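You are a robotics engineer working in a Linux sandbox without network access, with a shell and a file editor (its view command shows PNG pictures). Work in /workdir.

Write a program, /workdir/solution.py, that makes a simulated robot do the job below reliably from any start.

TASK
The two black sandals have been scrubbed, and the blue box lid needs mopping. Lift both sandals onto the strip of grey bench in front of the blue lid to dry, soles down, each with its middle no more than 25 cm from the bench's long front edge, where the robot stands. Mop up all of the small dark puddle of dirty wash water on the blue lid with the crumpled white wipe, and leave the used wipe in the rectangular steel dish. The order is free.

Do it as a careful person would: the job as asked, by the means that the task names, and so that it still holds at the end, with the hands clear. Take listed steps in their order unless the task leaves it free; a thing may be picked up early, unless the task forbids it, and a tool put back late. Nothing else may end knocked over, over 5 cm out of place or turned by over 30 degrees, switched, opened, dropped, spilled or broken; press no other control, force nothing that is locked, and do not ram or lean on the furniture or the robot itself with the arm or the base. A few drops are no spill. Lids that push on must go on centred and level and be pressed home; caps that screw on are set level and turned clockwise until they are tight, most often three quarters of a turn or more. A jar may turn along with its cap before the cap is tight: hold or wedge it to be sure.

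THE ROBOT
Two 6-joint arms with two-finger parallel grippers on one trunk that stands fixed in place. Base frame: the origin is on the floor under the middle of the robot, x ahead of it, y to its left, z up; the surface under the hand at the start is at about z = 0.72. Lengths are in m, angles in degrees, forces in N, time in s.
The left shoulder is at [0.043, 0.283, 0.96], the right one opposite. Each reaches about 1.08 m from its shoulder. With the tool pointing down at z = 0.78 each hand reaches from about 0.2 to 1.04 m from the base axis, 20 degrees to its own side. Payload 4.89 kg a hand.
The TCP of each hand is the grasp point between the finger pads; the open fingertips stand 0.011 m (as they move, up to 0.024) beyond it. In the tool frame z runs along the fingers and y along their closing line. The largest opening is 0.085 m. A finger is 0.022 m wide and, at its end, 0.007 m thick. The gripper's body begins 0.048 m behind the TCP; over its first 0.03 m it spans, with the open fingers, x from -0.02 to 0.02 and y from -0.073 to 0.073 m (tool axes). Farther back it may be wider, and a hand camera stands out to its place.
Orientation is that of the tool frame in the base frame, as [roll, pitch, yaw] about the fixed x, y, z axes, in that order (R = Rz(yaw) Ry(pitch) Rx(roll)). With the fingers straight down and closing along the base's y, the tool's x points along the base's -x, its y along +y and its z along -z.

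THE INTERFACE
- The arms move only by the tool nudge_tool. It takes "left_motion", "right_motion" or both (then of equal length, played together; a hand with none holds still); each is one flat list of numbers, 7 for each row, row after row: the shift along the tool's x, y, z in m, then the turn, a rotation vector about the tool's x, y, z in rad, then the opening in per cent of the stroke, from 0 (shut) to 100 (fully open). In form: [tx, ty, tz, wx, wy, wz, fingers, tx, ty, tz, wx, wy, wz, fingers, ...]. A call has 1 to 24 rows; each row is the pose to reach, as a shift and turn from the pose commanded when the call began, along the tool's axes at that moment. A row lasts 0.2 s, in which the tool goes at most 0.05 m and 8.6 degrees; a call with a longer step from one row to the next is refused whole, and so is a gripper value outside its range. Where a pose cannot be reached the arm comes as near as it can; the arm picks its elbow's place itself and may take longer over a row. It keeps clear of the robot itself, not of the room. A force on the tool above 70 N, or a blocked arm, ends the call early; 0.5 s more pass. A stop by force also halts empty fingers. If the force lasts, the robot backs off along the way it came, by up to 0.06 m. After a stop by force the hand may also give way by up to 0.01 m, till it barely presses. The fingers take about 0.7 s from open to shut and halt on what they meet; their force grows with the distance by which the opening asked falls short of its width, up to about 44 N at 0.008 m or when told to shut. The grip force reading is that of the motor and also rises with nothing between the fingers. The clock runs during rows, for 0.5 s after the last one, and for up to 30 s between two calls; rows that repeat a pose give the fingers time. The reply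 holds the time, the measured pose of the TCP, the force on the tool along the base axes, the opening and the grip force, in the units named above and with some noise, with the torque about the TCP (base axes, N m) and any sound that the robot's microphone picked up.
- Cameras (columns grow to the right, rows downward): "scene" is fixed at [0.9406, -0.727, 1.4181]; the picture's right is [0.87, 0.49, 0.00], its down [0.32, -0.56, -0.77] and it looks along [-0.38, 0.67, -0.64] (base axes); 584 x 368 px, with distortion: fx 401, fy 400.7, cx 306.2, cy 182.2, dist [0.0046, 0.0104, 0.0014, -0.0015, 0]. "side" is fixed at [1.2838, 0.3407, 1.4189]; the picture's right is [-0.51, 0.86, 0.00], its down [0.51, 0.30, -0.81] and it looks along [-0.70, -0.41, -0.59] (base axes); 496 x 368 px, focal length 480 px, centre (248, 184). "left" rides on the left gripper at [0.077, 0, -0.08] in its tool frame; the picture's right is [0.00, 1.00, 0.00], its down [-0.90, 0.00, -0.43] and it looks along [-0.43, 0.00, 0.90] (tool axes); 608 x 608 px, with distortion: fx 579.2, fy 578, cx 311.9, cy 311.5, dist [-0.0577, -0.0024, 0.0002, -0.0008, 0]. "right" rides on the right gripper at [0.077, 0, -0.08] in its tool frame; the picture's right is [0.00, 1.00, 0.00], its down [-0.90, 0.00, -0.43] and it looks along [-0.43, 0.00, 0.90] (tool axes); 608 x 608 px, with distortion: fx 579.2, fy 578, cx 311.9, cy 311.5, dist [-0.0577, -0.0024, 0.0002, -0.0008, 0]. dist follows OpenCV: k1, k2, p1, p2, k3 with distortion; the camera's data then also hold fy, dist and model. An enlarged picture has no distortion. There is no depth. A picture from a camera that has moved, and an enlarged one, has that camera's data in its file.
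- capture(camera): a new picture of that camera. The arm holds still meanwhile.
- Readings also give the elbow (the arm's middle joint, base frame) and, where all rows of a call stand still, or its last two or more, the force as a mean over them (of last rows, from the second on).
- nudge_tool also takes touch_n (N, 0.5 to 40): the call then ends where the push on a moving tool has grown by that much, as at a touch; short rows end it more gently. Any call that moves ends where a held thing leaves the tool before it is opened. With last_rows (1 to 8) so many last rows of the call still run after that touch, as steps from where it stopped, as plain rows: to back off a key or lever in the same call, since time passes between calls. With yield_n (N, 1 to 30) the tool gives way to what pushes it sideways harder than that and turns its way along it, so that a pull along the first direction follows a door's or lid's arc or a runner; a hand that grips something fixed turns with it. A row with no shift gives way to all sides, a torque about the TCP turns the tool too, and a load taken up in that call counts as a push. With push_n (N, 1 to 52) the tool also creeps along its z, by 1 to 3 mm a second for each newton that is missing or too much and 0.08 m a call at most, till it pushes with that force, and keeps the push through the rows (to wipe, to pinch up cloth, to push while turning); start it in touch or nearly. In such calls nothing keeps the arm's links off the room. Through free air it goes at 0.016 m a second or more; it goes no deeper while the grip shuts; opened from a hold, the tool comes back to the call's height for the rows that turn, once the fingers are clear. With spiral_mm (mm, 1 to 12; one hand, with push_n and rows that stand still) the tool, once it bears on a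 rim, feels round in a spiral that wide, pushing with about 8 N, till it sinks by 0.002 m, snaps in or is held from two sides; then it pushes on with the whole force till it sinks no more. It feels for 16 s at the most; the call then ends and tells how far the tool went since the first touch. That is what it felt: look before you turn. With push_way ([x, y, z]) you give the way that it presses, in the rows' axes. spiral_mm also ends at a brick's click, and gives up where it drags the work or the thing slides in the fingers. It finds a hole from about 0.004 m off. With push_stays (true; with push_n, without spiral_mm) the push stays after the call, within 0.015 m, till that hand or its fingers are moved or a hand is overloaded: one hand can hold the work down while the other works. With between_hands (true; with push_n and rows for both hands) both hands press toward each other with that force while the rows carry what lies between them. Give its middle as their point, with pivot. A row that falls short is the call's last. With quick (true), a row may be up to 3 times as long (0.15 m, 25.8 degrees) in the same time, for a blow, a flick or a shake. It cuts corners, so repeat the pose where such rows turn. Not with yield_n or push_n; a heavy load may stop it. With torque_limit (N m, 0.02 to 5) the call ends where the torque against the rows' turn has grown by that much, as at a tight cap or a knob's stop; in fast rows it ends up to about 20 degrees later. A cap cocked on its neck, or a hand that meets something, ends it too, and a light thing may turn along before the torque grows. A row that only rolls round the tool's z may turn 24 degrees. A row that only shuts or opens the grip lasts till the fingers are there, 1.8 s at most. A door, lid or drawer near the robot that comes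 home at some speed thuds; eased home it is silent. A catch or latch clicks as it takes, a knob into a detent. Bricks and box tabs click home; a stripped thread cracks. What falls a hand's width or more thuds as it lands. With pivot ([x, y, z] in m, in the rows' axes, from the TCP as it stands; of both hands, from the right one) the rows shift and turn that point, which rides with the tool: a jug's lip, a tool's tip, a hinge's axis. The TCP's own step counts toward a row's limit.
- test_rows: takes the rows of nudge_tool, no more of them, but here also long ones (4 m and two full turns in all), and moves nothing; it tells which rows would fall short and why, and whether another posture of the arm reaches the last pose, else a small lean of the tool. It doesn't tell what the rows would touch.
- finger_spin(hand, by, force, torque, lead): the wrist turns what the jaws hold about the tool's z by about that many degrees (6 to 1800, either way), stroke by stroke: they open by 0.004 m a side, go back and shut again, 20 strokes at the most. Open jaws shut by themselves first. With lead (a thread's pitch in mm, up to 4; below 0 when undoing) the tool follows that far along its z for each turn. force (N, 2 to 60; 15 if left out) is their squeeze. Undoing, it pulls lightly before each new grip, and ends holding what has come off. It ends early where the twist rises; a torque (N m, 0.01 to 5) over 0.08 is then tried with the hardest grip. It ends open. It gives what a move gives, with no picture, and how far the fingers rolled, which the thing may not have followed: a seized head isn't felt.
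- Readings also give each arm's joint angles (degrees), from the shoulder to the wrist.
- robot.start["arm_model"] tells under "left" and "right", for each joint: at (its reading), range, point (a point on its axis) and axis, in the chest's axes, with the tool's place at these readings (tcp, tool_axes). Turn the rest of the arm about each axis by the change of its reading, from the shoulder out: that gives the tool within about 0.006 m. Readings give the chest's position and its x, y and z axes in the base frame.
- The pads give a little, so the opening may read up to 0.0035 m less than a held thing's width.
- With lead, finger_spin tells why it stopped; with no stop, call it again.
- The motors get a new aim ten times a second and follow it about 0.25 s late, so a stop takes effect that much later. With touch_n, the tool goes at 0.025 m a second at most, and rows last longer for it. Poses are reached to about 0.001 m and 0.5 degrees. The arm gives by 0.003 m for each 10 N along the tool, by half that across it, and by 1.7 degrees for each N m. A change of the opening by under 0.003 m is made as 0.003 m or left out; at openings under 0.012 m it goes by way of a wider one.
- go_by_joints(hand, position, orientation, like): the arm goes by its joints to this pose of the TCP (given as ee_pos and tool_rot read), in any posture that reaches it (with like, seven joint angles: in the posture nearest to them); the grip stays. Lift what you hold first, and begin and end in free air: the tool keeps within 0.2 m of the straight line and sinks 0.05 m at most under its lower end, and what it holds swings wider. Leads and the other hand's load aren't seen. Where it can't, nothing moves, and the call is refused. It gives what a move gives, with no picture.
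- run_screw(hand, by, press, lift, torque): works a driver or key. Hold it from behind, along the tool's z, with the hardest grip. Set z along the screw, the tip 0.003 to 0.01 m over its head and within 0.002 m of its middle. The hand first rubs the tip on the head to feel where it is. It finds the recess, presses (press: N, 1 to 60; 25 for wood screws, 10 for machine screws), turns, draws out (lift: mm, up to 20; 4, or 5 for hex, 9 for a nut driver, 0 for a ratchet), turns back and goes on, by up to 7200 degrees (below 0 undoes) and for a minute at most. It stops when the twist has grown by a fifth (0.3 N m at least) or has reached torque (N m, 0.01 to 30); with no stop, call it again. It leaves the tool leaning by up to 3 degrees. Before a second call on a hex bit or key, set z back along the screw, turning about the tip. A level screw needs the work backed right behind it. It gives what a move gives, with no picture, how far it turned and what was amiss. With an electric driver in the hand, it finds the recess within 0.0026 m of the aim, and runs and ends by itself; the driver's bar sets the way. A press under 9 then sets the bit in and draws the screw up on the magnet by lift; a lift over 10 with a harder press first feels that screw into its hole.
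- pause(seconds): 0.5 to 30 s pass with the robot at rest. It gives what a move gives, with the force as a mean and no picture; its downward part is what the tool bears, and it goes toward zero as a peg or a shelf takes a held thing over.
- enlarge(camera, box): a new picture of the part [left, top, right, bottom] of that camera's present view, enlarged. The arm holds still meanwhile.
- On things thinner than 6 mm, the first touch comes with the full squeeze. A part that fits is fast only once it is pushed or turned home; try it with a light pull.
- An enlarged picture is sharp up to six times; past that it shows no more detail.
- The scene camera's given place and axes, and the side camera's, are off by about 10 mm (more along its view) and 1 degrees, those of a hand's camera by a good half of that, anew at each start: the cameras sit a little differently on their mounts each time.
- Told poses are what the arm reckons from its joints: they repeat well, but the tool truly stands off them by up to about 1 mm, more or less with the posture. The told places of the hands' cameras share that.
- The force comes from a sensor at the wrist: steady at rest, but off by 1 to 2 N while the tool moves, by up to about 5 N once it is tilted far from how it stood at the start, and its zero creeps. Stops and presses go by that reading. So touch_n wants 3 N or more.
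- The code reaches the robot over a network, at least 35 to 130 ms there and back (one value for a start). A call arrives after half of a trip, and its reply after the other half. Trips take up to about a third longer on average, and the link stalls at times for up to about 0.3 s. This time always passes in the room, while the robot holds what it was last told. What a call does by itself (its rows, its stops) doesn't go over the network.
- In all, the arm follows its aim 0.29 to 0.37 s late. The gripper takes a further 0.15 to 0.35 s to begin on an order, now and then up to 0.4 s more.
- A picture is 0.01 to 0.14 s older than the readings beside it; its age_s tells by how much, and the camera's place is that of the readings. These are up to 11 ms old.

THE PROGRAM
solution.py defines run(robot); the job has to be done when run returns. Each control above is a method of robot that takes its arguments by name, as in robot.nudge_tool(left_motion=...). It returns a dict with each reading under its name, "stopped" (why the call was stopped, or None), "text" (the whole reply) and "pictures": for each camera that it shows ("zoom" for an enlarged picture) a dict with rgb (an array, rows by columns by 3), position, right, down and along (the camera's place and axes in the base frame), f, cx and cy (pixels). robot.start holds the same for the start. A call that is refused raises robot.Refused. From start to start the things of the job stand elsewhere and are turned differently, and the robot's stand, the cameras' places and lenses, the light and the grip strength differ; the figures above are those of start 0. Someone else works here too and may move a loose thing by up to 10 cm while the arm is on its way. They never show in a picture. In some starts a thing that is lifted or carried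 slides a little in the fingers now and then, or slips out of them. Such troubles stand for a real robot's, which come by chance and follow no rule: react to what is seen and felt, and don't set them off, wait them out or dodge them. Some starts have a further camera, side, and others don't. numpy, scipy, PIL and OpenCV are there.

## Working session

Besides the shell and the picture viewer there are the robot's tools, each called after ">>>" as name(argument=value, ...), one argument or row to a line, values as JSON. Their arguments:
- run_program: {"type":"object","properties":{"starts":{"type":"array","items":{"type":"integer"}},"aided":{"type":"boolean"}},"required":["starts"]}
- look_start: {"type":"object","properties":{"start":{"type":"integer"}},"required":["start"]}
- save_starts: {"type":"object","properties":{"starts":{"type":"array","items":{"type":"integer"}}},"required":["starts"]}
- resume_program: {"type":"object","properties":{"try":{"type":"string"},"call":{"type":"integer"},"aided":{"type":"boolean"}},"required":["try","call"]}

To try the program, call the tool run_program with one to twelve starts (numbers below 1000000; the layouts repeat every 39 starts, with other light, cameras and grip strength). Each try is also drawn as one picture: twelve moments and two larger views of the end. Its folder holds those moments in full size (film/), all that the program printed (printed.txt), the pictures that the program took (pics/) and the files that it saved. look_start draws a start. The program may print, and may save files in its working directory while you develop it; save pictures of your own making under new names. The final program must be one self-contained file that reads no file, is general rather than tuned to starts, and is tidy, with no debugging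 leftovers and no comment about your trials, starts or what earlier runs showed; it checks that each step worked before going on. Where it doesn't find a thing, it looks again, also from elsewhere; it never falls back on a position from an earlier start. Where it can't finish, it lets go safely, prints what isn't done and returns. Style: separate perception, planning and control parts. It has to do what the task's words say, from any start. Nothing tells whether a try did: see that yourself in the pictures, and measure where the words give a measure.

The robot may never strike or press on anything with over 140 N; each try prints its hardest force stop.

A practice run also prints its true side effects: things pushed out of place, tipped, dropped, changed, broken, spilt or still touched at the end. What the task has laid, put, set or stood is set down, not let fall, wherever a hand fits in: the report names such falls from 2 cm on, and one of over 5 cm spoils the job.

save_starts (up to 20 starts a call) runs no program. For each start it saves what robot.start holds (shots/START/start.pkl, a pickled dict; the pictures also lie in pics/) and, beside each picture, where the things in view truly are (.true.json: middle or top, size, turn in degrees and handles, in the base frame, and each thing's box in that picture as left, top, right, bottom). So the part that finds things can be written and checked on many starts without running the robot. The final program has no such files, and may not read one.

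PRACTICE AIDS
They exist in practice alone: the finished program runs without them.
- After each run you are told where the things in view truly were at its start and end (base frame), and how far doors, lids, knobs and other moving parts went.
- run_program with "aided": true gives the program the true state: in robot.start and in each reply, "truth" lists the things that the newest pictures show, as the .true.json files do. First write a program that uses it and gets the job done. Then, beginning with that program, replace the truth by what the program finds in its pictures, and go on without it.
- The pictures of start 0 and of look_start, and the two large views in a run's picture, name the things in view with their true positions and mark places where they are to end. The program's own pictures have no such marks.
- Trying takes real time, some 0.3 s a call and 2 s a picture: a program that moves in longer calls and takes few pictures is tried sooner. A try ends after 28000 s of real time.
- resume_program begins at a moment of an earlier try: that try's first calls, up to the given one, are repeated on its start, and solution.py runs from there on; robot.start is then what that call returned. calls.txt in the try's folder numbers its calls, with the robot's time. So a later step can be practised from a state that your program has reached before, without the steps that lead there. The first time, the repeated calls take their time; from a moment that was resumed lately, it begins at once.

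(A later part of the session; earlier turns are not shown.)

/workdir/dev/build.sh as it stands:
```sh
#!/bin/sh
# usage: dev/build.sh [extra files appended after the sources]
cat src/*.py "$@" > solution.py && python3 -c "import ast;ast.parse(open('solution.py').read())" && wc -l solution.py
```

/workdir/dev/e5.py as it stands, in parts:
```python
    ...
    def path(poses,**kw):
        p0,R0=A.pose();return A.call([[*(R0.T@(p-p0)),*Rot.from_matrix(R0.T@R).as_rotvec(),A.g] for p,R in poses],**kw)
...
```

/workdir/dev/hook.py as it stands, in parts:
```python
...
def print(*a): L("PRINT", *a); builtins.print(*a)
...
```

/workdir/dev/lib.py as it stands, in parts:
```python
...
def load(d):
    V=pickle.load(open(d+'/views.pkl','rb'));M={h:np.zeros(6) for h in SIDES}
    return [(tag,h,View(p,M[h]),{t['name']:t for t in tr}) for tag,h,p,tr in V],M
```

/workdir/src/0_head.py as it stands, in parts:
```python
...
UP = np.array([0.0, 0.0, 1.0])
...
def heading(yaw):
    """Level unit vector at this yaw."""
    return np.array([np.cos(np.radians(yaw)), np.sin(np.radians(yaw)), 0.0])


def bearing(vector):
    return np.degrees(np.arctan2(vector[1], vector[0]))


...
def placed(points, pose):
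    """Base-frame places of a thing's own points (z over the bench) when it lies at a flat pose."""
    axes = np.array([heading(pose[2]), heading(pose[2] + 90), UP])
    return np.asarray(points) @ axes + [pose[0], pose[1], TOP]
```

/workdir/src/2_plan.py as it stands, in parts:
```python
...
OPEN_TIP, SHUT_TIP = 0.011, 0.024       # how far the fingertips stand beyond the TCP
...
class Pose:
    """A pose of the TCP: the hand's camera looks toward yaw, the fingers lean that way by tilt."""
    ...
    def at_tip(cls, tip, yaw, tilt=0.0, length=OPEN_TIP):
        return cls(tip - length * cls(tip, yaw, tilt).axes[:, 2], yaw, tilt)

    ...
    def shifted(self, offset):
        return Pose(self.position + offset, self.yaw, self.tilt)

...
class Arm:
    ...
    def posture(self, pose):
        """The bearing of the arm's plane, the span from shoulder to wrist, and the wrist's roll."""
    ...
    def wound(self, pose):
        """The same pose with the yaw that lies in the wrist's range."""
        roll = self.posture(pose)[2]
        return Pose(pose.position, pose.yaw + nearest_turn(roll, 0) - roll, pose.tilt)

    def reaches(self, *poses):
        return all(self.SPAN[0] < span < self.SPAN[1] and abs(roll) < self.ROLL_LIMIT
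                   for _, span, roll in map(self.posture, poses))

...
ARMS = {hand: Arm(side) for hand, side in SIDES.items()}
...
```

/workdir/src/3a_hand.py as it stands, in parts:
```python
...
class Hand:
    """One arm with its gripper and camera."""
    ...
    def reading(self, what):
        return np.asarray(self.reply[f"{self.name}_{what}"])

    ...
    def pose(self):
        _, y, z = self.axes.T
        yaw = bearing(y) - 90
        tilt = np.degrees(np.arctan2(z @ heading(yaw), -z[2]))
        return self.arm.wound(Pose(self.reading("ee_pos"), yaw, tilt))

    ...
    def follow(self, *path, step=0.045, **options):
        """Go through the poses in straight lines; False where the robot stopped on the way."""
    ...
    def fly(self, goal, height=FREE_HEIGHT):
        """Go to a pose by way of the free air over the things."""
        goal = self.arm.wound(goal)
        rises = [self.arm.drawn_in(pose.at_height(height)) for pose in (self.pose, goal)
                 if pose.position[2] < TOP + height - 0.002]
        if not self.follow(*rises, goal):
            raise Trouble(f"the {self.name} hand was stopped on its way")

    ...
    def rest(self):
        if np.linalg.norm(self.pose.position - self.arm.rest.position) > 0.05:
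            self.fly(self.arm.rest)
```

```bash
cd /workdir && cat dev/x2.py dev/x1.py dev/lib.py; echo ------; cat dev/base.py dev/e13.py dev/e14.py; ls runs | tail -40
```

```text
import builtins
_log=open('log.txt','w')
def run(robot):
    H=Hand(robot,'left');Hand(robot,'right').rest();name='black right sandal'
    def T():return [t for t in H.reply['truth'] if t['name']==name][0]
    def S():t=T();return np.r_[t['centre'][:2],t['yaw'],1]
    def F():return H.reading('wrist_force')
    def still():H.send(np.zeros((3,6)));return F()[2]
    def tf():t=T();return 't%d f%d'%(t['tilt'],1000*(t['foot_top_z'][0]-.72))
    o=np.array([t for t in robot.start['truth'] if t['name']=='bench front'][0]['top'][:2])
    spots=[np.r_[o+[.07,.16],140,1],np.r_[o+[.07,.06],120,1]]
    if abs(robot.start['left_ee_pos'][0]-.636)<1e-3:
        trials=[(-.055,0,.008,0),(-.052,0,.012,0),(-.053,0,.018,0),(-.052,0,.009,15),(-.049,0,.010,25),(-.046,0,.011,35),(-.043,0,.012,45),(-.046,0,.016,35),(-.066,0,.009,-15),(-.04,0,.012,55),(-.04,0,.018,45)]
    else:
        trials=[(-.033,0,.033,0),(-.033,.002,.033,0),(-.033,-.002,.033,0),(-.033,0,.033,20),(-.033,0,.036,0),(-.03,0,.033,30)]
    for i,(x,y,h,tilt) in enumerate(trials):
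        heel=h<.02
        for _ in range(2):
            s=S();g=StrapGrasp('left',H.arm.wound(Pose(H.pose.position,s[2])).yaw-s[2],tilt);tip=(x,y,h);p=g.pose(s,tip)
            back=-p.axes[:,2] if heel and tilt>0 else UP
            H.fly(p.shifted(back*(.095-h)/back[2]),.1)
        f0=still();out='%d %d %d %d |'%(x*1e3,y*1e3,h*1e3,tilt)
        def loc(s):return F()@np.array([heading(s[2]),heading(s[2]+90),UP]).T
        def prof(poses):
            r='';s0=S()
            for q in poses:
                H.aim=getattr(H,'aim',None) or H.pose;a=H.aim
                ok=H.send([np.r_[(q.position-a.position)@a.axes,Rotation.from_matrix(a.axes.T@q.axes).as_rotvec()]]);H.aim=q if ok else None
                f=loc(s0);r+=' %d:%d,%d,%d%s'%(1000*(H.pose.position[2]-.731),*f,'' if ok else '!')
            H.aim=None
            return r+' moved %s %d'%((1e3*(S()-s0)[:2]).round(),S()[2]-s0[2])
        if heel:H.follow(p,step=.01);out+=' F%s'%F().round()
        else:H.follow(g.pose(s,(x,y,.06)));out+=prof([g.pose(s,(x,y,z)) for z in np.linspace(.052,h,6)])
        H.grip(0);out+=' F%d'%F()[2]
        z0=H.pose.position[2];H.follow(p.shifted(UP*.033),step=.01);out+=' w%d/%d | %s'%(H.width*1e3,H.reading('finger_force'),tf())
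        goal=spots[i%2].copy();goal[2]=nearest_turn(goal[2],s[2]);q=g.pose(goal,tip)
        H.follow(q.shifted(UP*.033),step=.025);H.send(np.zeros((10,6)));out+=' | %s T%s'%(tf(),H.reading('ft_torque'))
        H.follow(q.shifted(UP*.003),step=.008);H.grip(100)
        if heel:H.follow(q.shifted((-q.axes[:,2] if tilt>0 else UP)*.05),step=.02)
        else:
            end=(-.06,0,.006) if tilt<10 else (-.05,0,.009)
            out+='\n    rel %s %d'%((1e3*(S()-goal)[:2]).round(),nearest_turn(S()[2]-goal[2],0))+prof([g.pose(goal,t) for t in np.linspace(tip,end,9)[1:]]);H.follow(g.pose(goal,(-.074,0,.01)),step=.006)
        H.follow(H.pose.shifted(UP*.06),step=.02);builtins.print(out,tf(),file=_log,flush=True)
        if T()['tilt']>20:break


def run(robot):
    scene = Scene(robot)
    scene.survey()
    print(dry_sandals(scene))
    for thing in (scene.dish, scene.wipe):
        if thing is not None:
            hand = scene.nearest_hand(thing)
            scene.look(hand, thing, 0.33, hand.pose.yaw)
    for hand in scene.hands.values():
        hand.rest()
import glob as _g
for _f in sorted(_g.glob('src/[01]*.py')):exec(compile(open(_f).read(),_f,'exec'))
import pickle,sys,glob,time
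sys.path.insert(0,'dev');from mont import mont
np.set_printoptions(precision=4,suppress=True,linewidth=170)
def load(d):
    V=pickle.load(open(d+'/views.pkl','rb'));M={h:np.zeros(6) for h in SIDES}
    return [(tag,h,View(p,M[h]),{t['name']:t for t in tr}) for tag,h,p,tr in V],M
------
import numpy as np, cv2, pickle
from scipy.spatial.transform import Rotation as Rot
np.set_printoptions(precision=4,suppress=True)
def frame(z,x_hint):
    z=np.array(z,float);z/=np.linalg.norm(z);x=np.array(x_hint,float);x-=z*(x@z);x/=np.linalg.norm(x)
    return np.c_[x,np.cross(z,x),z]
def down(yaw=0,tilt=0):
    # yaw: direction (deg) the camera looks to; tilt: fingers lean to that direction
    a=np.radians(yaw);t=np.radians(tilt);d=np.array([np.cos(a),np.sin(a),0])
    z=d*np.sin(t)+np.array([0,0,-np.cos(t)]);x=-d*np.cos(t)+np.array([0,0,-np.sin(t)])
    return np.c_[x,np.cross(z,x),z]
class Arm:
    def __init__(s,robot,hand,st):
        s.r=robot;s.h=hand;s.st=st;s.g=100.
    def pose(s):
        l=s.st['last'];return np.array(l[s.h+'_ee_pos']),Rot.from_euler('xyz',l[s.h+'_tool_rot'],degrees=True).as_matrix()
    def call(s,rows,**k):
        r=s.r.nudge_tool(**{s.h+'_motion':[float(v) for row in rows for v in row]},**k);s.st['last']=r;return r
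    def move(s,p,R=None,step=0.04,ang=7.5,**k):
        for _ in range(6):
            p0,R0=s.pose()
            if R is None:R=R0
            d=R0.T@(np.array(p)-p0);w=Rot.from_matrix(R0.T@R).as_rotvec()
            n=max(1,int(np.ceil(max(np.linalg.norm(d)/step,np.degrees(np.linalg.norm(w))/ang))))
            r=s.call([[*(d*i/n),*(w*i/n),s.g] for i in range(1,min(n,24)+1)],**k)
            if n<=24 or r['stopped']:break
        return r
    def grip(s,g,n=2):
        s.g=g;return s.call([[0]*6+[g]]*n)
    def show(s,tag=''):
        l=s.st['last'];h=s.h
        print(tag,'t',l['clock'],l[h+'_ee_pos'],l[h+'_tool_rot'],'F',l[h+'_wrist_force'],'T',l[h+'_ft_torque'],'w',l[h+'_gripper_width'],l[h+'_finger_force'],'stop',str(l['stopped'])[:0]+str(l['stopped'])[28:62])
def truth(r,name):
    t=r['truth']
    return [x for x in t if x['name']==name][0]
IDS={0.6527:0,0.5563:1,0.5536:2,0.636:3,0.6966:4,0.5334:5,0.6396:6,0.5167:7,0.5896:8,0.54:9,0.5941:10,0.5922:11,0.5244:12,0.5326:13,0.5943:14,0.5844:15,0.5622:16,0.5854:17,0.4996:18,0.5597:19,0.6094:20,0.6385:21,0.6824:22,0.6825:23,0.6141:24,0.7112:25}
def which(robot):return IDS[robot.start['left_ee_pos'][0]]
import builtins
_log=open('log.txt','w')
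def print(*a):builtins.print(*a,file=_log,flush=True)
from scipy.signal import fftconvolve
def proj(pic,P):
    d=P-np.array(pic['position']);z=d@np.array(pic['along']);x=d@np.array(pic['right'])/z;y=d@np.array(pic['down'])/z
    k=pic['dist'];r2=x*x+y*y;s=1+k[0]*r2+k[1]*r2*r2
    return pic['f']*(x*s+2*k[2]*x*y+k[3]*(r2+2*x*x))+pic['cx'],pic['fy']*(y*s+k[2]*(r2+2*y*y)+2*k[3]*x*y)+pic['cy']
def run(robot):
    st={'last':robot.start}
    A=Arm(robot,'right',st);B=Arm(robot,'left',st);Z=np.array([0,0,1.]);A.g=0
    P=np.array([0.6842,0.0302,0.72]);R=down(90,0)
    H=np.array([.68,-.10,.79])
    A.move(H+Z*.05,R);A.move(H,R)
    B.move([.66,.23,.92],down(-90,10))
    g=np.arange(-55,56)*.001;X,Y=np.meshgrid(g,g,indexing='ij');G=P+np.stack([X,Y,0*X],-1)
    def look():
        pic=robot.capture(camera='left')['pictures']['left'];u,v=proj(pic,G)
        im=cv2.remap(cv2.GaussianBlur(pic['rgb'],(0,0),.8),u.astype('f'),v.astype('f'),1)
        bg=cv2.medianBlur(cv2.morphologyEx(im,cv2.MORPH_CLOSE,cv2.getStructuringElement(2,(55,55))),15).astype(float)
        t=np.clip((im[...,2]-70.)/(bg[...,2]-70),.03,1);h=-np.log(t);h[h<.1]=0
        return im,h
    n=161;q=(np.arange(n)-80)*.001;U,V=np.meshgrid(q,q,indexing='ij')
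    E0=.3*np.exp(-(U*U+V*V)/2/.02**2)+.1*((abs(U)<.05)&(abs(V)<.07));num=0*U;den=0*U
    im,h=look();log=[(None,im,h)]
    for it in range(30):
        E=(cv2.GaussianBlur(num,(0,0),2)+.3*E0)/(cv2.GaussianBlur(den,(0,0),2)+.3)
        S=fftconvolve(np.minimum(h,1.),E[::-1,::-1],'same');i,j=np.unravel_index(S.argmax(),S.shape);p=G[i,j]
        A.move(p+Z*.06,R);A.move(p+Z*.0262,R,step=.012);st['last']=robot.pause(seconds=4);A.move(p+Z*.06,R,step=.02);A.move(H,R)
        im,h2=look();log.append((p,im,h2))
        def put(a):
            big=np.pad(a,80);return big[i:i+n,j:j+n]
        num=.9*num+put(np.minimum(h,1)-np.minimum(h2,1));den=.9*den+put(np.minimum(h,1));h=h2
        print(it,p-P,'%d %d'%(h.sum(),(h>.35).sum()),st['last']['clock'])
        if h.sum()<3:break
    pickle.dump((log,E),open('mop.pkl','wb'));robot.capture(camera='right')
def run(robot):
    st={'last':robot.start};k=which(robot)
    A=Arm(robot,'right',st);B=Arm(robot,'left',st);Z=np.array([0,0,1.])
    def T():
        t=truth(st['last'],'white wipe');return t
    def D():return truth(st['last'],'steel dish for used swabs')
    def rep(tag):
        t=T();d=D();Y=Rot.from_euler('z',d['yaw'],degrees=True).as_matrix();c=np.array([*d['centre'][:2],.72])
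        print(tag,st['last']['clock'],'c',(np.array(t['centre'])-c)@Y,'top',t['top_z'],'open',t['lies_open'],((np.array(t['own_corners'])-c)@Y).round(3).tolist(),d['centre'],d['yaw'],d['tilt'],st['last']['right_gripper_width'])
    def pinch(p,R,g,z0=.72):
        A.g=g;A.move([p[0],p[1],.79],R);A.move([p[0],p[1],z0+.022],R,step=.02)
        A.move([p[0],p[1],z0],R,step=.005,touch_n=4);A.show('touch')
        st['last']=robot.nudge_tool(right_motion=[v for gg in(g*.66,g*.33,0,0) for v in [0]*6+[gg]],push_n=4);A.g=0;A.show('shut')
    def near(y,ref,per=180):return (y-ref+per/2)%per-per/2+ref
    def photo(tag):
        p,R=A.pose();A.move([p[0],p[1],.83],R,step=.03);yaw=np.degrees(np.arctan2(-R[1,0],-R[0,0]));a=np.radians(yaw)
        A.g=100;A.move([c[0]+.035*np.cos(a),c[1]+.035*np.sin(a),.88],down(yaw,-15));robot.capture(camera='right');robot.capture(camera='left');rep(tag)
    w=np.array(T()['centre']);d=D();c=np.array(d['centre'])
    B.move([c[0],c[1]+.33,.85],down(-90,30))
    yaw0={24:81,6:81,9:-9,14:-9}[k];g={24:100,6:70,9:100,14:100}[k]
    ax=np.array([np.cos(np.radians(81)),np.sin(np.radians(81)),0])
    pinch(w+ax*{24:-.005,6:-.03,9:-.01,14:-.01}[k],down(yaw0),g)
    p=A.pose()[0];A.move(p+Z*.07,down(yaw0));rep('held')
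    yaw=near(d['yaw']+(90 if k==9 else 0),yaw0);R=down(yaw);u=-R[:,0]
    q=c-u*(.025 if k==6 else 0)
    A.move([q[0],q[1],.815],R);robot.capture(camera='left');A.move([q[0],q[1],.755],R,step=.02);A.move([q[0],q[1],.74],R,step=.005,touch_n=4);A.show('dish');rep('in')
    A.grip(25,3);photo('released')
    if k in(24,6):
        R=down(yaw-90);A.move([c[0],c[1],.83],R);pinch(c,R,100,.722);rep('gathered');A.grip(20,3);photo('released2')
    else:
        A.g=0;A.move([c[0],c[1],.81],R);A.move([c[0],c[1],.74],R,step=.01,touch_n=6);A.show('press');photo('pressed')
006_start2
006_start3
006_start8
007_start0
007_start3
007_start8
008_start0
008_start9
009_start0
010_start0
011_start0
012_start0
013_start0
014_start0
015_start0
016_start0
017_start14
017_start24
017_start6
017_start9
018_start0
018_start12
018_start17
018_start19
018_start21
018_start25
018_start3
018_start8
019_start0
019_start17
019_start2
019_start25
019_start3
019_start9
020_start3
021_start0
021_start2
021_start3
022_start3
022_start8
```

```bash
cd /workdir && cat runs/022_start3/log.txt | grep -v '   #' | cut -c1-260; cat runs/020_start3/log.txt | cut -c1-240 | tail -80
```

```text
-55 0 8 0 | F[2. 0. 2.] F5 w60/26 | t0 f29 | t0 f31 T[-0.15 -0.03  0.01] t0 f0
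-52 0 12 0 | F[-4. -1. 13.] F15 w59/26 | t1 f24 | t1 f26 T[-0.27  0.05 -0.01] t0 f0
-53 0 18 0 | F[2. 1. 2.] F8 w60/24 | t1 f28 | t1 f30 T[-0.16 -0.12  0.  ] t0 f0
-52 0 9 15 | F[1. 2. 2.] F8 w60/27 | t1 f27 | t1 f29 T[-0.35 -0.06  0.02] t0 f0
-49 0 10 25 | F[0. 2. 3.] F7 w60/27 | t0 f26 | t0 f29 T[-0.35 -0.21  0.04] t0 f0
-46 0 11 35 | F[1. 1. 4.] F8 w61/24 | t1 f26 | t0 f28 T[-0.5  -0.13  0.07] t0 f0
-43 0 12 45 | F[1. 1. 2.] F7 w60/26 | t3 f20 | t3 f21 T[-0.43 -0.26  0.11] t0 f0
-46 0 16 35 | F[1. 2. 4.] F5 w60/27 | t0 f29 | t0 f30 T[-0.41 -0.13  0.  ] t0 f0
-66 0 9 -15 | F[-5.  2. 20.] F24 w60/25 | t4 f-3 | t4 f5 T[ 0.04  0.04 -0.03] t0 f0
-40 0 12 55 | F[ 2. -1.  7.] F2 w60/24 | t4 f24 | t2 f30 T[-0.4  -0.14  0.08] t0 f0
-40 0 18 45 | F[1. 1. 3.] F5 w60/26 | t0 f29 | t5 f17 T[-0.34 -0.2   0.07] t0 f0
  50.0 fit_mount [ 0.0049 -0.001   0.0066  0.0042  0.0006 -0.0192]  cpu 0.2
  75.4 fit_mount [-0.0018  0.0063 -0.0042  0.0081 -0.0026  0.0065]  cpu 0.2
  75.4 things [0.288 0.148 0.   ] [0.7346 0.1295] ['ERR [0.8 1.3] dyaw -1.1 tilt 0 z 0.76', 'ERR [-0.6  1. ] dyaw -0.1 tilt 0 z 0.76'] dish ERR [-5.4 -9.7] dyaw 1.5 tilt 0 z 0.729 wipe [ 0.806  -0.3056 85.0195] ERR [ -3.  -20.6] dyaw 85.0 t
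  89.3 inspect_sandal [  0.7656   0.3092 135.6006   1.    ] ERR [-0.4  0.2] dyaw -0.4 tilt 0 z 0.76 cpu 0.7
  89.3 plan_goal [  0.458   0.252 150.      1.   ]  cpu 0.0
  89.3 plan_route [[  0.7656   0.3092 135.6006   1.    ] [  0.5518   0.4322 150.       1.    ] [  0.458    0.252  150.       1.    ]]  cpu 0.0
  97.8 confirm_sandal [  0.7658   0.3097 135.3185   1.    ] ERR [-0.2  0.7] dyaw -0.7 tilt 0 z 0.76 cpu 0.1
 101.2    #52 left [0.7918, 0.2885, 0.7706] F [1.2, 0.9, 15.0] w 0.0855 0.4 {'touch_n': 35} 
 102.5    #53 left [0.7916, 0.2882, 0.7695] F [0.1, 0.2, 10.8] w 0.0722 23.9  
 103.8    #54 left [0.7898, 0.2876, 0.7887] F [0.3, 0.0, -1.3] w 0.0681 25.4  
 106.7    #55 left [0.5803, 0.4164, 0.7931] F [1.4, 0.6, -1.2] w 0.0681 25.7  
 109.3    #56 left [0.4886, 0.2367, 0.7953] F [0.7, 1.2, -0.3] w 0.0681 25.6  
 111.2    #57 left [0.489, 0.2365, 0.7701] F [-2.9, 0.9, 14.2] w 0.0688 27.7 {'touch_n': 20} 
 114.2    #58 left [0.4889, 0.2365, 0.7704] F [0.2, 0.0, 0.3] w 0.0855 0.4  
 115.8    #59 left [0.4911, 0.2354, 0.7574] F [1.2, 0.3, -0.1] w 0.0855 0.1 {'touch_n': 35} stopped in row 5 (left hand): the force on the tool changed by as much as was asked; the commanded pose now li
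 117.4 lift_sandal [  0.459    0.2515 149.8979   1.    ]  cpu 0.2
 119.1 inspect_sandal [  0.5443   0.2201 149.2702   1.    ] ERR [-0.7  0.1] dyaw 0.3 tilt 0 z 0.76 cpu 1.1
 121.4 inspect_sandal [  0.5446   0.2201 149.3708   1.    ] ERR [-0.4  0.1] dyaw 0.4 tilt 0 z 0.76 cpu 1.2
 121.4 plan_goal [  0.458   0.252 150.      1.   ]  cpu 0.0
 121.4 plan_route [[  0.5446   0.2201 149.3708   1.    ] [  0.4753   0.2456 149.6854   1.    ] [  0.458    0.252  150.       1.    ]]  cpu 0.0
 124.7 confirm_sandal [  0.5444   0.2204 149.0101   1.    ] ERR [-0.6  0.4] dyaw 0.0 tilt 0 z 0.76 cpu 0.1
 128.2    #68 left [0.5743, 0.2053, 0.7783] F [0.7, 0.6, -0.5] w 0.0855 0.4 {'touch_n': 35} stopped in row 4 (left hand): the force on the tool changed by as much as was asked; the commanded pose now li
 129.3 PRINT Trying again: the fingers did not get round the strap.
 131.2 inspect_sandal [  0.5441   0.2173 149.3893   1.    ] ERR [0.1 0.3] dyaw 0.4 tilt 0 z 0.76 cpu 1.0
 131.2 plan_goal [  0.458   0.252 150.      1.   ]  cpu 0.0
 131.2 plan_route [[  0.5441   0.2173 149.3893   1.    ] [  0.4752   0.2451 150.       1.    ] [  0.458    0.252  150.       1.    ]]  cpu 0.0
 134.3 confirm_sandal [  0.5437   0.2174 149.032    1.    ] ERR [-0.3  0.4] dyaw 0.0 tilt 0 z 0.76 cpu 0.1
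 137.7    #75 left [0.5735, 0.2016, 0.7779] F [0.4, -0.3, -1.3] w 0.0855 0.4 {'touch_n': 35} stopped in row 5 (left hand): the force on the tool changed by as much as was asked; the commanded pose now li
 139.2    #76 left [0.5732, 0.2017, 0.78] F [-1.8, -0.4, 4.0] w 0.0696 24.6  
 140.4    #77 left [0.5739, 0.2025, 0.7933] F [0.2, 1.0, -1.7] w 0.0673 24.8  
 141.7    #78 left [0.5046, 0.2305, 0.7939] F [1.0, 0.2, -0.6] w 0.0673 25.6  
 142.6    #79 left [0.4878, 0.2371, 0.7941] F [1.7, 0.5, -1.9] w 0.0673 25.0  
 144.2    #80 left [0.4875, 0.2368, 0.7806] F [0.6, -0.2, -0.4] w 0.0673 24.9 {'touch_n': 20} stopped in row 4 (left hand): the force on the tool changed by as much as was asked; the commanded pose now li
 145.9    #81 left [0.488, 0.2369, 0.781] F [1.1, 1.1, 2.1] w 0.0851 0.2  
 148.5    #82 left [0.4994, 0.2297, 0.7499] F [1.0, 0.3, 1.2] w 0.0855 0.2 {'touch_n': 35} stopped in row 9 (left hand): the force on the tool changed by as much as was asked; the commanded pose now li
 150.0 lift_sandal [  0.4583   0.252  149.8      1.    ]  cpu 0.2
 162.6 inspect_sandal [  0.5694   0.1743 146.2014   1.    ] ERR [-0.6  0.3] dyaw 0.2 tilt 0 z 0.76 cpu 1.9
 166.9 inspect_sandal [  0.5697   0.174  146.217    1.    ] ERR [-0.3  0. ] dyaw 0.2 tilt 0 z 0.76 cpu 1.1
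 166.9 plan_goal [  0.458   0.252 150.      1.   ]  cpu 0.0
 166.9 plan_route [[  0.5697   0.174  146.217    1.    ] [  0.4803   0.2364 148.1085   1.    ] [  0.458    0.252  150.       1.    ]]  cpu 0.0
 176.0 confirm_sandal [  0.5696   0.1743 145.8755   1.    ] ERR [-0.4  0.3] dyaw -0.1 tilt 0 z 0.76 cpu 0.1
 179.4    #95 left [0.5993, 0.158, 0.7698] F [1.5, 1.9, 13.9] w 0.0855 0.7 {'touch_n': 35} 
 180.9    #96 left [0.599, 0.1577, 0.7682] F [1.5, 2.3, 11.4] w 0.0718 24.4  
 182.2    #97 left [0.5975, 0.1573, 0.7898] F [0.5, 1.5, -1.8] w 0.0681 25.6  
 183.9    #98 left [0.5098, 0.2209, 0.7944] F [0.7, 0.6, -2.2] w 0.0681 25.8  
 185.0    #99 left [0.4867, 0.2372, 0.7932] F [0.3, 0.3, -1.5] w 0.0681 26.0  
 186.8    #100 left [0.4873, 0.237, 0.7687] F [-1.7, -0.6, 6.0] w 0.0684 27.4 {'touch_n': 20} 
 188.7    #101 left [0.4872, 0.2371, 0.7688] F [1.0, 0.8, 0.7] w 0.0855 0.1  
 191.1    #102 left [0.5025, 0.2271, 0.7479] F [-0.3, -0.5, 1.8] w 0.0855 0.5 {'touch_n': 35} stopped in row 8 (left hand): the force on the tool changed by as much as was asked; the commanded pose now li
 192.6 lift_sandal [  0.4571   0.2519 150.1005   1.    ]  cpu 0.2
 194.5 inspect_sandal [  0.5068   0.2489 161.9768   1.    ] ERR [-1.2 -0.1] dyaw -0.0 tilt 0 z 0.76 cpu 0.9
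 208.5 inspect_sandal [  0.9801  -0.0514 128.0304  -0.9706] ERR [0.1 0.6] dyaw 0.0 tilt 0 z 0.76 cpu 0.5
 208.5 plan_tow ['left', Pose(position=([0.911 , 0.0338, 0.7656]), yaw=np.float64(-24.409485112220423), tilt=10), ([-0.0464,  0.0381, -0.    ])]  cpu 0.8
 220.6 PRINT Trying again: the sandal is no longer where it was seen.
 230.6 inspect_sandal [  0.9801  -0.0515 128.0674  -0.9955] ERR [0.1 0.5] dyaw 0.1 tilt 0 z 0.76 cpu 0.6
 230.6 plan_tow ['left', Pose(position=([0.911 , 0.0337, 0.7656]), yaw=np.float64(-24.415780714440285), tilt=10), ([-0.0464,  0.0381, -0.    ])]  cpu 0.8
 242.1 PRINT Trying again: the sandal is no longer where it was seen.
 252.2 inspect_sandal [  0.9799  -0.0513 127.9943  -0.9847] ERR [-0.1  0.7] dyaw -0.0 tilt 0 z 0.76 cpu 0.6
 252.2 plan_tow ['left', Pose(position=([0.9109, 0.034 , 0.7656]), yaw=np.float64(-24.40389725988665), tilt=10), ([-0.0464,  0.0381, -0.    ])]  cpu 0.8
 263.6 PRINT Trying again: the sandal is no longer where it was seen.
 273.6 inspect_sandal [  0.9801  -0.0515 128.0219  -0.9528] ERR [0.1 0.5] dyaw 0.0 tilt 0 z 0.76 cpu 0.6
 273.6 plan_tow ['left', Pose(position=([0.911 , 0.0337, 0.7656]), yaw=np.float64(-24.412277458709607), tilt=10), ([-0.0464,  0.0381, -0.    ])]  cpu 0.8
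 285.1 PRINT Trying again: the sandal is no longer where it was seen.
 296.0 inspect_sandal [  0.9803  -0.0513 128.0191  -0.9683] ERR [0.3 0.7] dyaw 0.0 tilt 0 z 0.76 cpu 0.6
 296.0 plan_tow ['left', Pose(position=([0.9112, 0.0339, 0.7656]), yaw=np.float64(-24.396555829113733), tilt=10), ([-0.0464,  0.0381, -0.    ])]  cpu 0.8
 307.3 PRINT Trying again: the sandal is no longer where it was seen.
 317.5 inspect_sandal [  0.98    -0.0515 128.0108  -0.9593] ERR [0.  0.5] dyaw 0.0 tilt 0 z 0.76 cpu 0.6
 317.5 plan_tow ['left', Pose(position=([0.911 , 0.0338, 0.7656]), yaw=np.float64(-24.411487548262237), tilt=10), ([-0.0464,  0.0381, -0.    ])]  cpu 0.8
 329.9 PRINT Trying again: the sandal is no longer where it was seen.
 329.9 PRINT False
 345.2 end
```

View /workdir/start0/pics/000_scene.png

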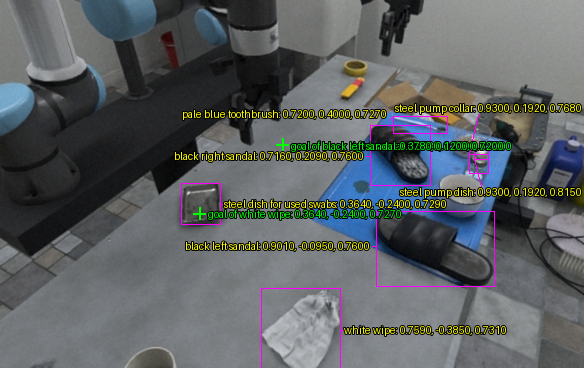

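```bash
cd /workdir && ls; ls shots | head -40; ls shots/3 shots/3/pics; python3 - <<'E'
import json,glob
t=json.load(open(glob.glob('shots/3/pics/*scene.true.json')[0]))
print(type(t), t.keys() if isinstance(t,dict) else '')
ts=t if isinstance(t,list) else t.get('things',t)
for x in ts: print(json.dumps(x)[:520])
E
```

```text
dev
pics
runs
shots
solution.py
src
start0
view
0
1
10
11
12
13
14
15
16
17
18
19
2
20
21
22
23
24
25
3
4
5
6
7
8
9
shots/3:
pics
start.pkl

shots/3/pics:
000_left.json
000_left.png
000_left.true.json
000_right.json
000_right.png
000_right.true.json
000_scene.json
000_scene.png
000_scene.true.json
000_side.json
000_side.png
000_side.true.json
<class 'dict'> dict_keys(['time_s', 'things'])
{"name": "black right sandal", "centre": [0.766, 0.309, 0.76], "size": [0.27, 0.108, 0.079], "yaw": 136.0, "tilt": 0, "foot_top_z": [0.72, 0.799], "box": [381, 133, 415, 196]}
{"name": "bench front", "top": [0.428, 0.22, 0.72], "size": [1.28, 0.26], "yaw": -90.0}
{"name": "black left sandal", "centre": [0.98, -0.052, 0.76], "size": [0.27, 0.108, 0.079], "yaw": 128.0, "tilt": 0, "foot_top_z": [0.72, 0.799], "box": [363, 231, 401, 322]}
{"name": "white wipe", "centre": [0.809, -0.285, 0.731], "corners": [[0.841, -0.23, 0.724], [0.805, -0.205, 0.727], [0.737, -0.35, 0.722], [0.851, -0.383, 0.72]], "top_z": 0.75, "own_corners": [[0.805, -0.205, 0.727], [0.737, -0.35, 0.722], [0.851, -0.383, 0.72], [0.83, -0.211, 0.725]], "lies_open": 0.61, "box": [255, 266, 309, 323]}
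{"name": "steel dish for used swabs", "centre": [0.515, -0.15, 0.729], "size": [0.13, 0.09, 0.018], "yaw": -150.0, "tilt": 0, "foot_top_z": [0.72, 0.738], "box": [237, 181, 280, 210]}
{"name": "pale blue toothbrush", "centre": [0.77, 0.5, 0.727], "size": [0.177, 0.012, 0.015], "yaw": 0.0, "tilt": 0, "foot_top_z": [0.72, 0.735], "box": [410, 124, 448, 150]}
{"name": "yellow hand brush", "centre": [0.49, 0.6, 0.732], "size": [0.155, 0.032, 0.024], "yaw": -90.0, "tilt": 0, "foot_top_z": [0.72, 0.744], "box": [375, 75, 401, 98]}
{"name": "cotton swab", "centre": [0.918, 0.439, 0.747], "size": [0.073, 0.005, 0.005], "yaw": -74.0, "tilt": 101, "foot_top_z": [0.74, 0.754]}
{"name": "cotton swab", "centre": [0.915, 0.445, 0.743], "size": [0.073, 0.005, 0.005], "yaw": -99.0, "tilt": 7, "foot_top_z": [0.739, 0.747]}
{"name": "cotton swab", "centre": [0.917, 0.434, 0.741], "size": [0.073, 0.005, 0.005], "yaw": -66.0, "tilt": 4, "foot_top_z": [0.737, 0.744]}
{"name": "cotton swab", "centre": [0.92, 0.444, 0.743], "size": [0.073, 0.005, 0.005], "yaw": -99.0, "tilt": 6, "foot_top_z": [0.74, 0.747]}
{"name": "cotton swab", "centre": [0.921, 0.436, 0.741], "size": [0.073, 0.005, 0.005], "yaw": -66.0, "tilt": 3, "foot_top_z": [0.736, 0.745]}
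{"name": "cotton swab", "centre": [0.917, 0.449, 0.738], "size": [0.073, 0.005, 0.005], "yaw": -112.0, "tilt": 4, "foot_top_z": [0.735, 0.74]}
{"name": "cotton swab", "centre": [0.926, 0.447, 0.746], "size": [0.073, 0.005, 0.005], "yaw": -99.0, "tilt": 3, "foot_top_z": [0.742, 0.75]}
{"name": "cotton swab", "centre": [0.921, 0.43, 0.735], "size": [0.073, 0.005, 0.005], "yaw": -51.0, "tilt": 3, "foot_top_z": [0.731, 0.739]}
{"name": "cotton swab", "centre": [0.925, 0.44, 0.741], "size": [0.073, 0.005, 0.005], "yaw": -66.0, "tilt": 4, "foot_top_z": [0.736, 0.745]}
```

```bash
cd /workdir && cat > dev/layouts.py <<'E'
import json,glob,numpy as np
def layout(k):
    T={}
    for f in glob.glob('shots/%d/pics/*.true.json'%k):
        for x in json.load(open(f))['things']:T[x['name']]=x
    return T
if __name__=='__main__':
  for k in range(26):
    T=layout(k);o=np.array(T['bench front']['top'][:2])-[.378,.12]
    def p(n):
        t=T.get(n);return '   -   ' if t is None else '%.3f %.3f %4d'%(t['centre'][0],t['centre'][1],t.get('yaw',0))
    print('%2d'%k,o.round(2),'R',p('black right sandal'),'| L',p('black left sandal'),'| D',p('steel dish for used swabs'),'| W',p('white wipe'))
E
python3 dev/layouts.py; python3 -c "
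import sys;sys.path.insert(0,'dev')
from layouts import *
for n,t in layout(0).items():
    if 'swab'!=n[-4:]:print(n,t.get('centre',t.get('top')),t.get('size'),t.get('yaw'))
"; ls view
```

```text
 0 [0. 0.] R 0.716 0.209  136 | L 0.901 -0.095  173 | D 0.364 -0.240  131 | W 0.759 -0.385    0
 1 [0.   0.05] R 0.716 0.259  136 | L 0.878 -0.019 -141 | D 0.445 -0.390  103 | W 0.759 -0.335    0
 2 [0.05 0.1 ] R 0.766 0.309  136 | L 0.948 0.029 -162 | D 0.559 -0.404  -22 | W 0.809 -0.285    0
 3 [0.05 0.1 ] R 0.766 0.309  136 | L 0.980 -0.052  128 | D 0.515 -0.150 -150 | W 0.809 -0.285    0
 4 [0.   0.05] R 0.716 0.259  136 | L 0.893 -0.045 -166 | D 0.578 -0.354  153 | W 0.759 -0.335    0
 5 [0.  0.1] R 0.716 0.309  136 | L 0.906 0.017  -25 | D 0.383 -0.106   -6 | W 0.759 -0.285    0
 6 [0.   0.05] R 0.716 0.259  136 | L 0.890 -0.044  163 | D 0.453 -0.202  -54 | W 0.759 -0.335    0
 7 [0.   0.05] R 0.716 0.259  136 | L 0.837 -0.037   26 | D 0.582 -0.284   49 | W 0.759 -0.335    0
 8 [0.   0.05] R 0.716 0.259  136 | L 0.813 -0.058   -6 | D 0.655 -0.254  173 | W 0.759 -0.335    0
 9 [0. 0.] R 0.716 0.209  136 | L 0.960 -0.142  -43 | D 0.504 -0.277   48 | W 0.759 -0.385    0
10 [0.05 0.1 ] R 0.766 0.310  136 | L 0.945 0.027 -175 | D 0.476 -0.358   73 | W 0.809 -0.285    0
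11 [0.   0.05] R 0.716 0.259  136 | L 0.895 -0.065  175 | D 0.465 -0.467   44 | W 0.759 -0.335    0
12 [0. 0.] R 0.716 0.209  136 | L 0.930 -0.248  114 | D 0.567 -0.507   18 | W 0.759 -0.385    0
13 [0. 0.] R 0.716 0.209  136 | L 0.841 -0.081 -155 | D 0.552 -0.455   12 | W 0.759 -0.385    0
14 [0.   0.05] R 0.716 0.259  136 | L 0.899 -0.058  172 | D 0.487 -0.284  138 | W 0.759 -0.335    0
15 [0.   0.05] R 0.716 0.259  136 | L 0.873 -0.029  146 | D 0.521 -0.441   39 | W 0.759 -0.335    0
16 [0.  0.1] R 0.716 0.309  136 | L 0.907 0.009  168 | D 0.396 -0.208 -133 | W 0.759 -0.285    0
17 [0.  0.1] R 0.731 0.323  -92 | L 0.913 -0.038  119 | D 0.507 -0.263  -48 | W 0.759 -0.285    0
18 [0.   0.05] R 0.716 0.259  136 | L 0.896 -0.014  141 | D 0.498 -0.095 -156 | W 0.759 -0.335    0
19 [0.   0.05] R 0.716 0.259  136 | L 0.906 -0.045  166 | D 0.462 -0.067  -14 | W 0.759 -0.335    0
20 [0.   0.05] R 0.716 0.259  136 | L 0.911 -0.026   -4 | D 0.624 -0.291   18 | W 0.759 -0.335    0
21 [0. 0.] R 0.716 0.209  136 | L 0.809 -0.068  -93 | D 0.423 -0.144  152 | W 0.759 -0.385    0
22 [0.05 0.05] R 0.766 0.259  136 | L 0.925 -0.042 -170 | D 0.515 -0.340  -58 | W 0.809 -0.335    0
23 [0.05 0.1 ] R 0.766 0.309  136 | L 0.944 -0.002   -9 | D 0.408 -0.225  -16 | W 0.809 -0.285    0
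24 [0. 0.] R 0.716 0.209  136 | L 0.885 -0.075 -170 | D 0.548 -0.294  141 | W 0.759 -0.385    0
25 [0.   0.05] R 0.716 0.259  136 | L 0.948 -0.074   90 | D 0.444 -0.293  150 | W 0.759 -0.335    0
black right sandal [0.716, 0.209, 0.76] [0.27, 0.108, 0.079] 136.0
bench front [0.378, 0.12, 0.72] [1.28, 0.26] -90.0
black left sandal [0.901, -0.095, 0.76] [0.27, 0.108, 0.079] 173.0
white wipe [0.759, -0.385, 0.731] None None
steel dish for used swabs [0.364, -0.24, 0.729] [0.13, 0.09, 0.018] 131.0
steel pump dish [0.93, 0.192, 0.815] None None
steel pump collar [0.93, 0.192, 0.768] [0.043, 0.043, 0.072] -81.0
pale blue toothbrush [0.72, 0.4, 0.727] [0.177, 0.012, 0.015] 0.0
a.png
b.png
```

```bash
cd /workdir && cat > dev/p1.py <<'E'
import glob as _g,sys
for _f in sorted(_g.glob('src/[012]*.py')):exec(compile(open(_f).read(),_f,'exec'))
sys.path.insert(0,'dev');from layouts import layout
for k in range(26):
    T=layout(k)
    for n in('black left sandal',):
        t=T[n];s=np.r_[t['centre'][:2],t['yaw'],0];out=''
        for hand,arm in ARMS.items():
            for turn in(0,180):
                best=[]
                for tilt in (0,10,20,35):
                    p=arm.wound(Pose.at_tip(placed((-.056+tilt*.0003,0,.012),s),s[2]+turn,tilt if turn==0 else -tilt))
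                    _,sp,roll=arm.posture(p);best.append((sp,tilt,roll))
                sp,tilt,roll=min(best)
                out+=' | %s t%d %.3f p%d r%d%s'%(hand[0],turn,sp,tilt,roll,'*' if sp<.806 and abs(roll)<169 else ' ')
        print(k,s[:3],out)
E
python3 dev/p1.py; python3 -c "
import pickle
s=pickle.load(open('shots/0/start.pkl','rb'));import pprint;pprint.pprint(s['arm_model']['right'])"
```

```text
0 [ 9.01e-01 -9.50e-02  1.73e+02]  | l t0 0.930 p0 r-163  | l t180 0.930 p0 r16  | r t0 0.843 p0 r161  | r t180 0.843 p0 r-18 
1 [ 8.78e-01 -1.90e-02 -1.41e+02]  | l t0 0.843 p0 r-123  | l t180 0.843 p0 r56  | r t0 0.858 p0 r-160  | r t180 0.858 p0 r19 
2 [ 9.48e-01  2.90e-02 -1.62e+02]  | l t0 0.905 p0 r-147  | l t180 0.905 p0 r32  | r t0 0.943 p0 r178  | r t180 0.943 p0 r-1 
3 [ 9.80e-01 -5.20e-02  1.28e+02]  | l t0 0.978 p0 r149  | l t180 0.978 p0 r-30  | r t0 0.900 p0 r116  | r t180 0.900 p0 r-63 
4 [ 8.93e-01 -4.50e-02 -1.66e+02]  | l t0 0.888 p0 r-146  | l t180 0.888 p0 r33  | r t0 0.861 p0 r177  | r t180 0.861 p0 r-2 
5 [ 9.06e-01  1.70e-02 -2.50e+01]  | l t0 0.658 p35 r-7* | l t180 0.658 p35 r172  | r t0 0.749 p35 r-48* | r t180 0.749 p35 r131*
6 [ 8.90e-01 -4.40e-02  1.63e+02]  | l t0 0.898 p0 r-175  | l t180 0.898 p0 r4  | r t0 0.846 p0 r148  | r t180 0.846 p0 r-31 
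7 [ 0.837 -0.037 26.   ]  | l t0 0.710 p35 r53* | l t180 0.710 p35 r-126* | r t0 0.586 p35 r8* | r t180 0.586 p35 r-171 
8 [ 0.813 -0.058 -6.   ]  | l t0 0.635 p35 r19* | l t180 0.635 p35 r-160* | r t0 0.588 p35 r-24* | r t180 0.588 p35 r155*
9 [  0.96   -0.142 -43.   ]  | l t0 0.785 p35 r-18* | l t180 0.785 p35 r161* | r t0 0.760 p35 r-57* | r t180 0.760 p35 r122*
10 [ 9.45e-01  2.70e-02 -1.75e+02]  | l t0 0.910 p0 r-159  | l t180 0.910 p0 r20  | r t0 0.936 p0 r166  | r t180 0.936 p0 r-13 
11 [ 8.95e-01 -6.50e-02  1.75e+02]  | l t0 0.909 p0 r-163  | l t180 0.909 p0 r16  | r t0 0.849 p0 r161  | r t180 0.849 p0 r-18 
12 [  0.93   -0.248 114.   ]  | l t0 1.040 p0 r146  | l t180 1.040 p0 r-33  | r t0 0.792 p0 r114* | r t180 0.792 p0 r-65*
13 [ 8.41e-01 -8.10e-02 -1.55e+02]  | l t0 0.851 p0 r-132  | l t180 0.851 p0 r47  | r t0 0.799 p0 r-170  | r t180 0.799 p0 r9*
14 [ 8.99e-01 -5.80e-02  1.72e+02]  | l t0 0.910 p0 r-166  | l t180 0.910 p0 r13  | r t0 0.854 p0 r157  | r t180 0.854 p0 r-22 
15 [ 8.73e-01 -2.90e-02  1.46e+02]  | l t0 0.877 p0 r167  | l t180 0.877 p0 r-12  | r t0 0.823 p0 r131  | r t180 0.823 p0 r-48 
16 [9.07e-01 9.00e-03 1.68e+02]  | l t0 0.888 p0 r-174  | l t180 0.888 p0 r5  | r t0 0.886 p0 r150  | r t180 0.886 p0 r-29 
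17 [ 9.13e-01 -3.80e-02  1.19e+02]  | l t0 0.908 p0 r141  | l t180 0.908 p0 r-38  | r t0 0.833 p0 r106  | r t180 0.833 p0 r-73 
18 [ 8.96e-01 -1.40e-02  1.41e+02]  | l t0 0.889 p0 r161  | l t180 0.889 p0 r-18  | r t0 0.846 p0 r125  | r t180 0.846 p0 r-54 
19 [ 9.06e-01 -4.50e-02  1.66e+02]  | l t0 0.912 p0 r-173  | l t180 0.912 p0 r6  | r t0 0.862 p0 r151  | r t180 0.862 p0 r-28 
20 [ 0.911 -0.026 -4.   ]  | l t0 0.700 p35 r16* | l t180 0.700 p35 r-163* | r t0 0.685 p35 r-21* | r t180 0.685 p35 r158*
21 [ 8.09e-01 -6.80e-02 -9.30e+01]  | l t0 0.707 p35 r-78* | l t180 0.707 p35 r101* | r t0 0.746 p0 r-112* | r t180 0.746 p0 r67*
22 [ 9.25e-01 -4.20e-02 -1.70e+02]  | l t0 0.918 p0 r-150  | l t180 0.918 p0 r29  | r t0 0.891 p0 r174  | r t180 0.891 p0 r-5 
23 [ 9.44e-01 -2.00e-03 -9.00e+00]  | l t0 0.710 p35 r9* | l t180 0.710 p35 r-170  | r t0 0.735 p35 r-27* | r t180 0.735 p35 r152*
24 [ 8.85e-01 -7.50e-02 -1.70e+02]  | l t0 0.897 p0 r-148  | l t180 0.897 p0 r31  | r t0 0.841 p0 r175  | r t180 0.841 p0 r-4 
25 [ 9.48e-01 -7.40e-02  9.00e+01]  | l t0 0.937 p0 r114  | l t180 0.937 p0 r-65  | r t0 0.793 p35 r87* | r t180 0.793 p35 r-92*
{'at': [5.91, 6.54, 0.0, 101.68, 108.23, 90.01, 5.88],
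 'axis': [[0.0, 0.0, 1.0],
          [-0.103, 0.9947, 0.0],
          [0.0, 0.0, 0.0],
          [-0.103, 0.9947, 0.0],
          [0.103, -0.9947, 0.0],
          [-0.9947, -0.103, -0.0002],
          [0.0002, -0.0002, -1.0]],
 'point': [[0.06, -0.42, 0.0],
           [0.0458, -0.2827, 0.0],
           [0.0458, -0.2827, 0.0],
           [0.1074, -0.4081, 0.4222],
           [0.4778, -0.3697, 0.2997],
           [0.4647, -0.2434, 0.2997],
           [0.5642, -0.2331, 0.1997]],
 'range': [[-170.0, 170.0],
           [-95.0, 112.0],
           [0.0, 0.0],
           [2.0, 164.0],
           [-66.0, 273.0],
           [-170.0, 170.0],
           [-175.0, 175.0]],
 'slides': [False, False, False, False, False, False, False],
 'tcp': [0.5642, -0.2331, 0.0576],
 'tool_axes': [[-1.0, -0.0005, -0.0002],
               [-0.0005, 1.0, -0.0002],
               [0.0002, -0.0002, -1.0]]}
```

```bash
cd /workdir && cat > dev/x3.py <<'E'


import builtins
_log=open('log.txt','w')
def run(robot):
    H=Hand(robot,'right');Hand(robot,'left').rest();name='black left sandal';last={}
    def T():
        for t in H.reply['truth']:
            if t['name']==name:last['t']=t
        return last['t']
    def S():t=T();return np.r_[t['centre'][:2],t['yaw'],-1]
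    def F():return H.reading('wrist_force')
    def P(*a):builtins.print(*a,file=_log,flush=True)
    T();H.opening=0
    for force,length,sgn in((4,.04,1),(8,.04,1),(14,.04,1),(4,.04,1),(8,.04,-1),(6,.04,-1)):
        for _ in range(2):
            s=S();tip=placed([.106 if sgn>0 else -.095,0,.022],s);out=bearing(tip-H.arm.shoulder)
            p=next((p for t in range(0,41,5) if H.arm.reaches(p:=Pose.at_tip(tip,out,t,SHUT_TIP),p.shifted(UP*.07))),None)
            if p is None:break
            H.fly(p.shifted(UP*.07))
        if p is None:P('no reach');continue
        H.follow(p.shifted(UP*.012));H.follow(p.shifted(-UP*.008),step=.005,touch_n=4)
        s0=S();a=H.pose
        H.follow(H.pose.shifted(-length*heading(out)),step=.008,push_n=force,push_way=list(-UP@H.axes))
        s1=S();b=H.pose
        P(force,sgn,'tilt',p.tilt,'dz %.4f'%(a.position[2]-p.position[2]),'hand',(b.position-a.position).round(4),'F',F(),'pt',(placed([.106 if sgn>0 else -.095,0,0],s1)-placed([.106 if sgn>0 else -.095,0,0],s0)).round(4),s0,s1,T()['tilt'],H.reply['stopped'])
        H.follow(H.pose.shifted(UP*.07));P('  after',S())
E
dev/build.sh dev/x3.py
```

```text
1096 solution.py
```

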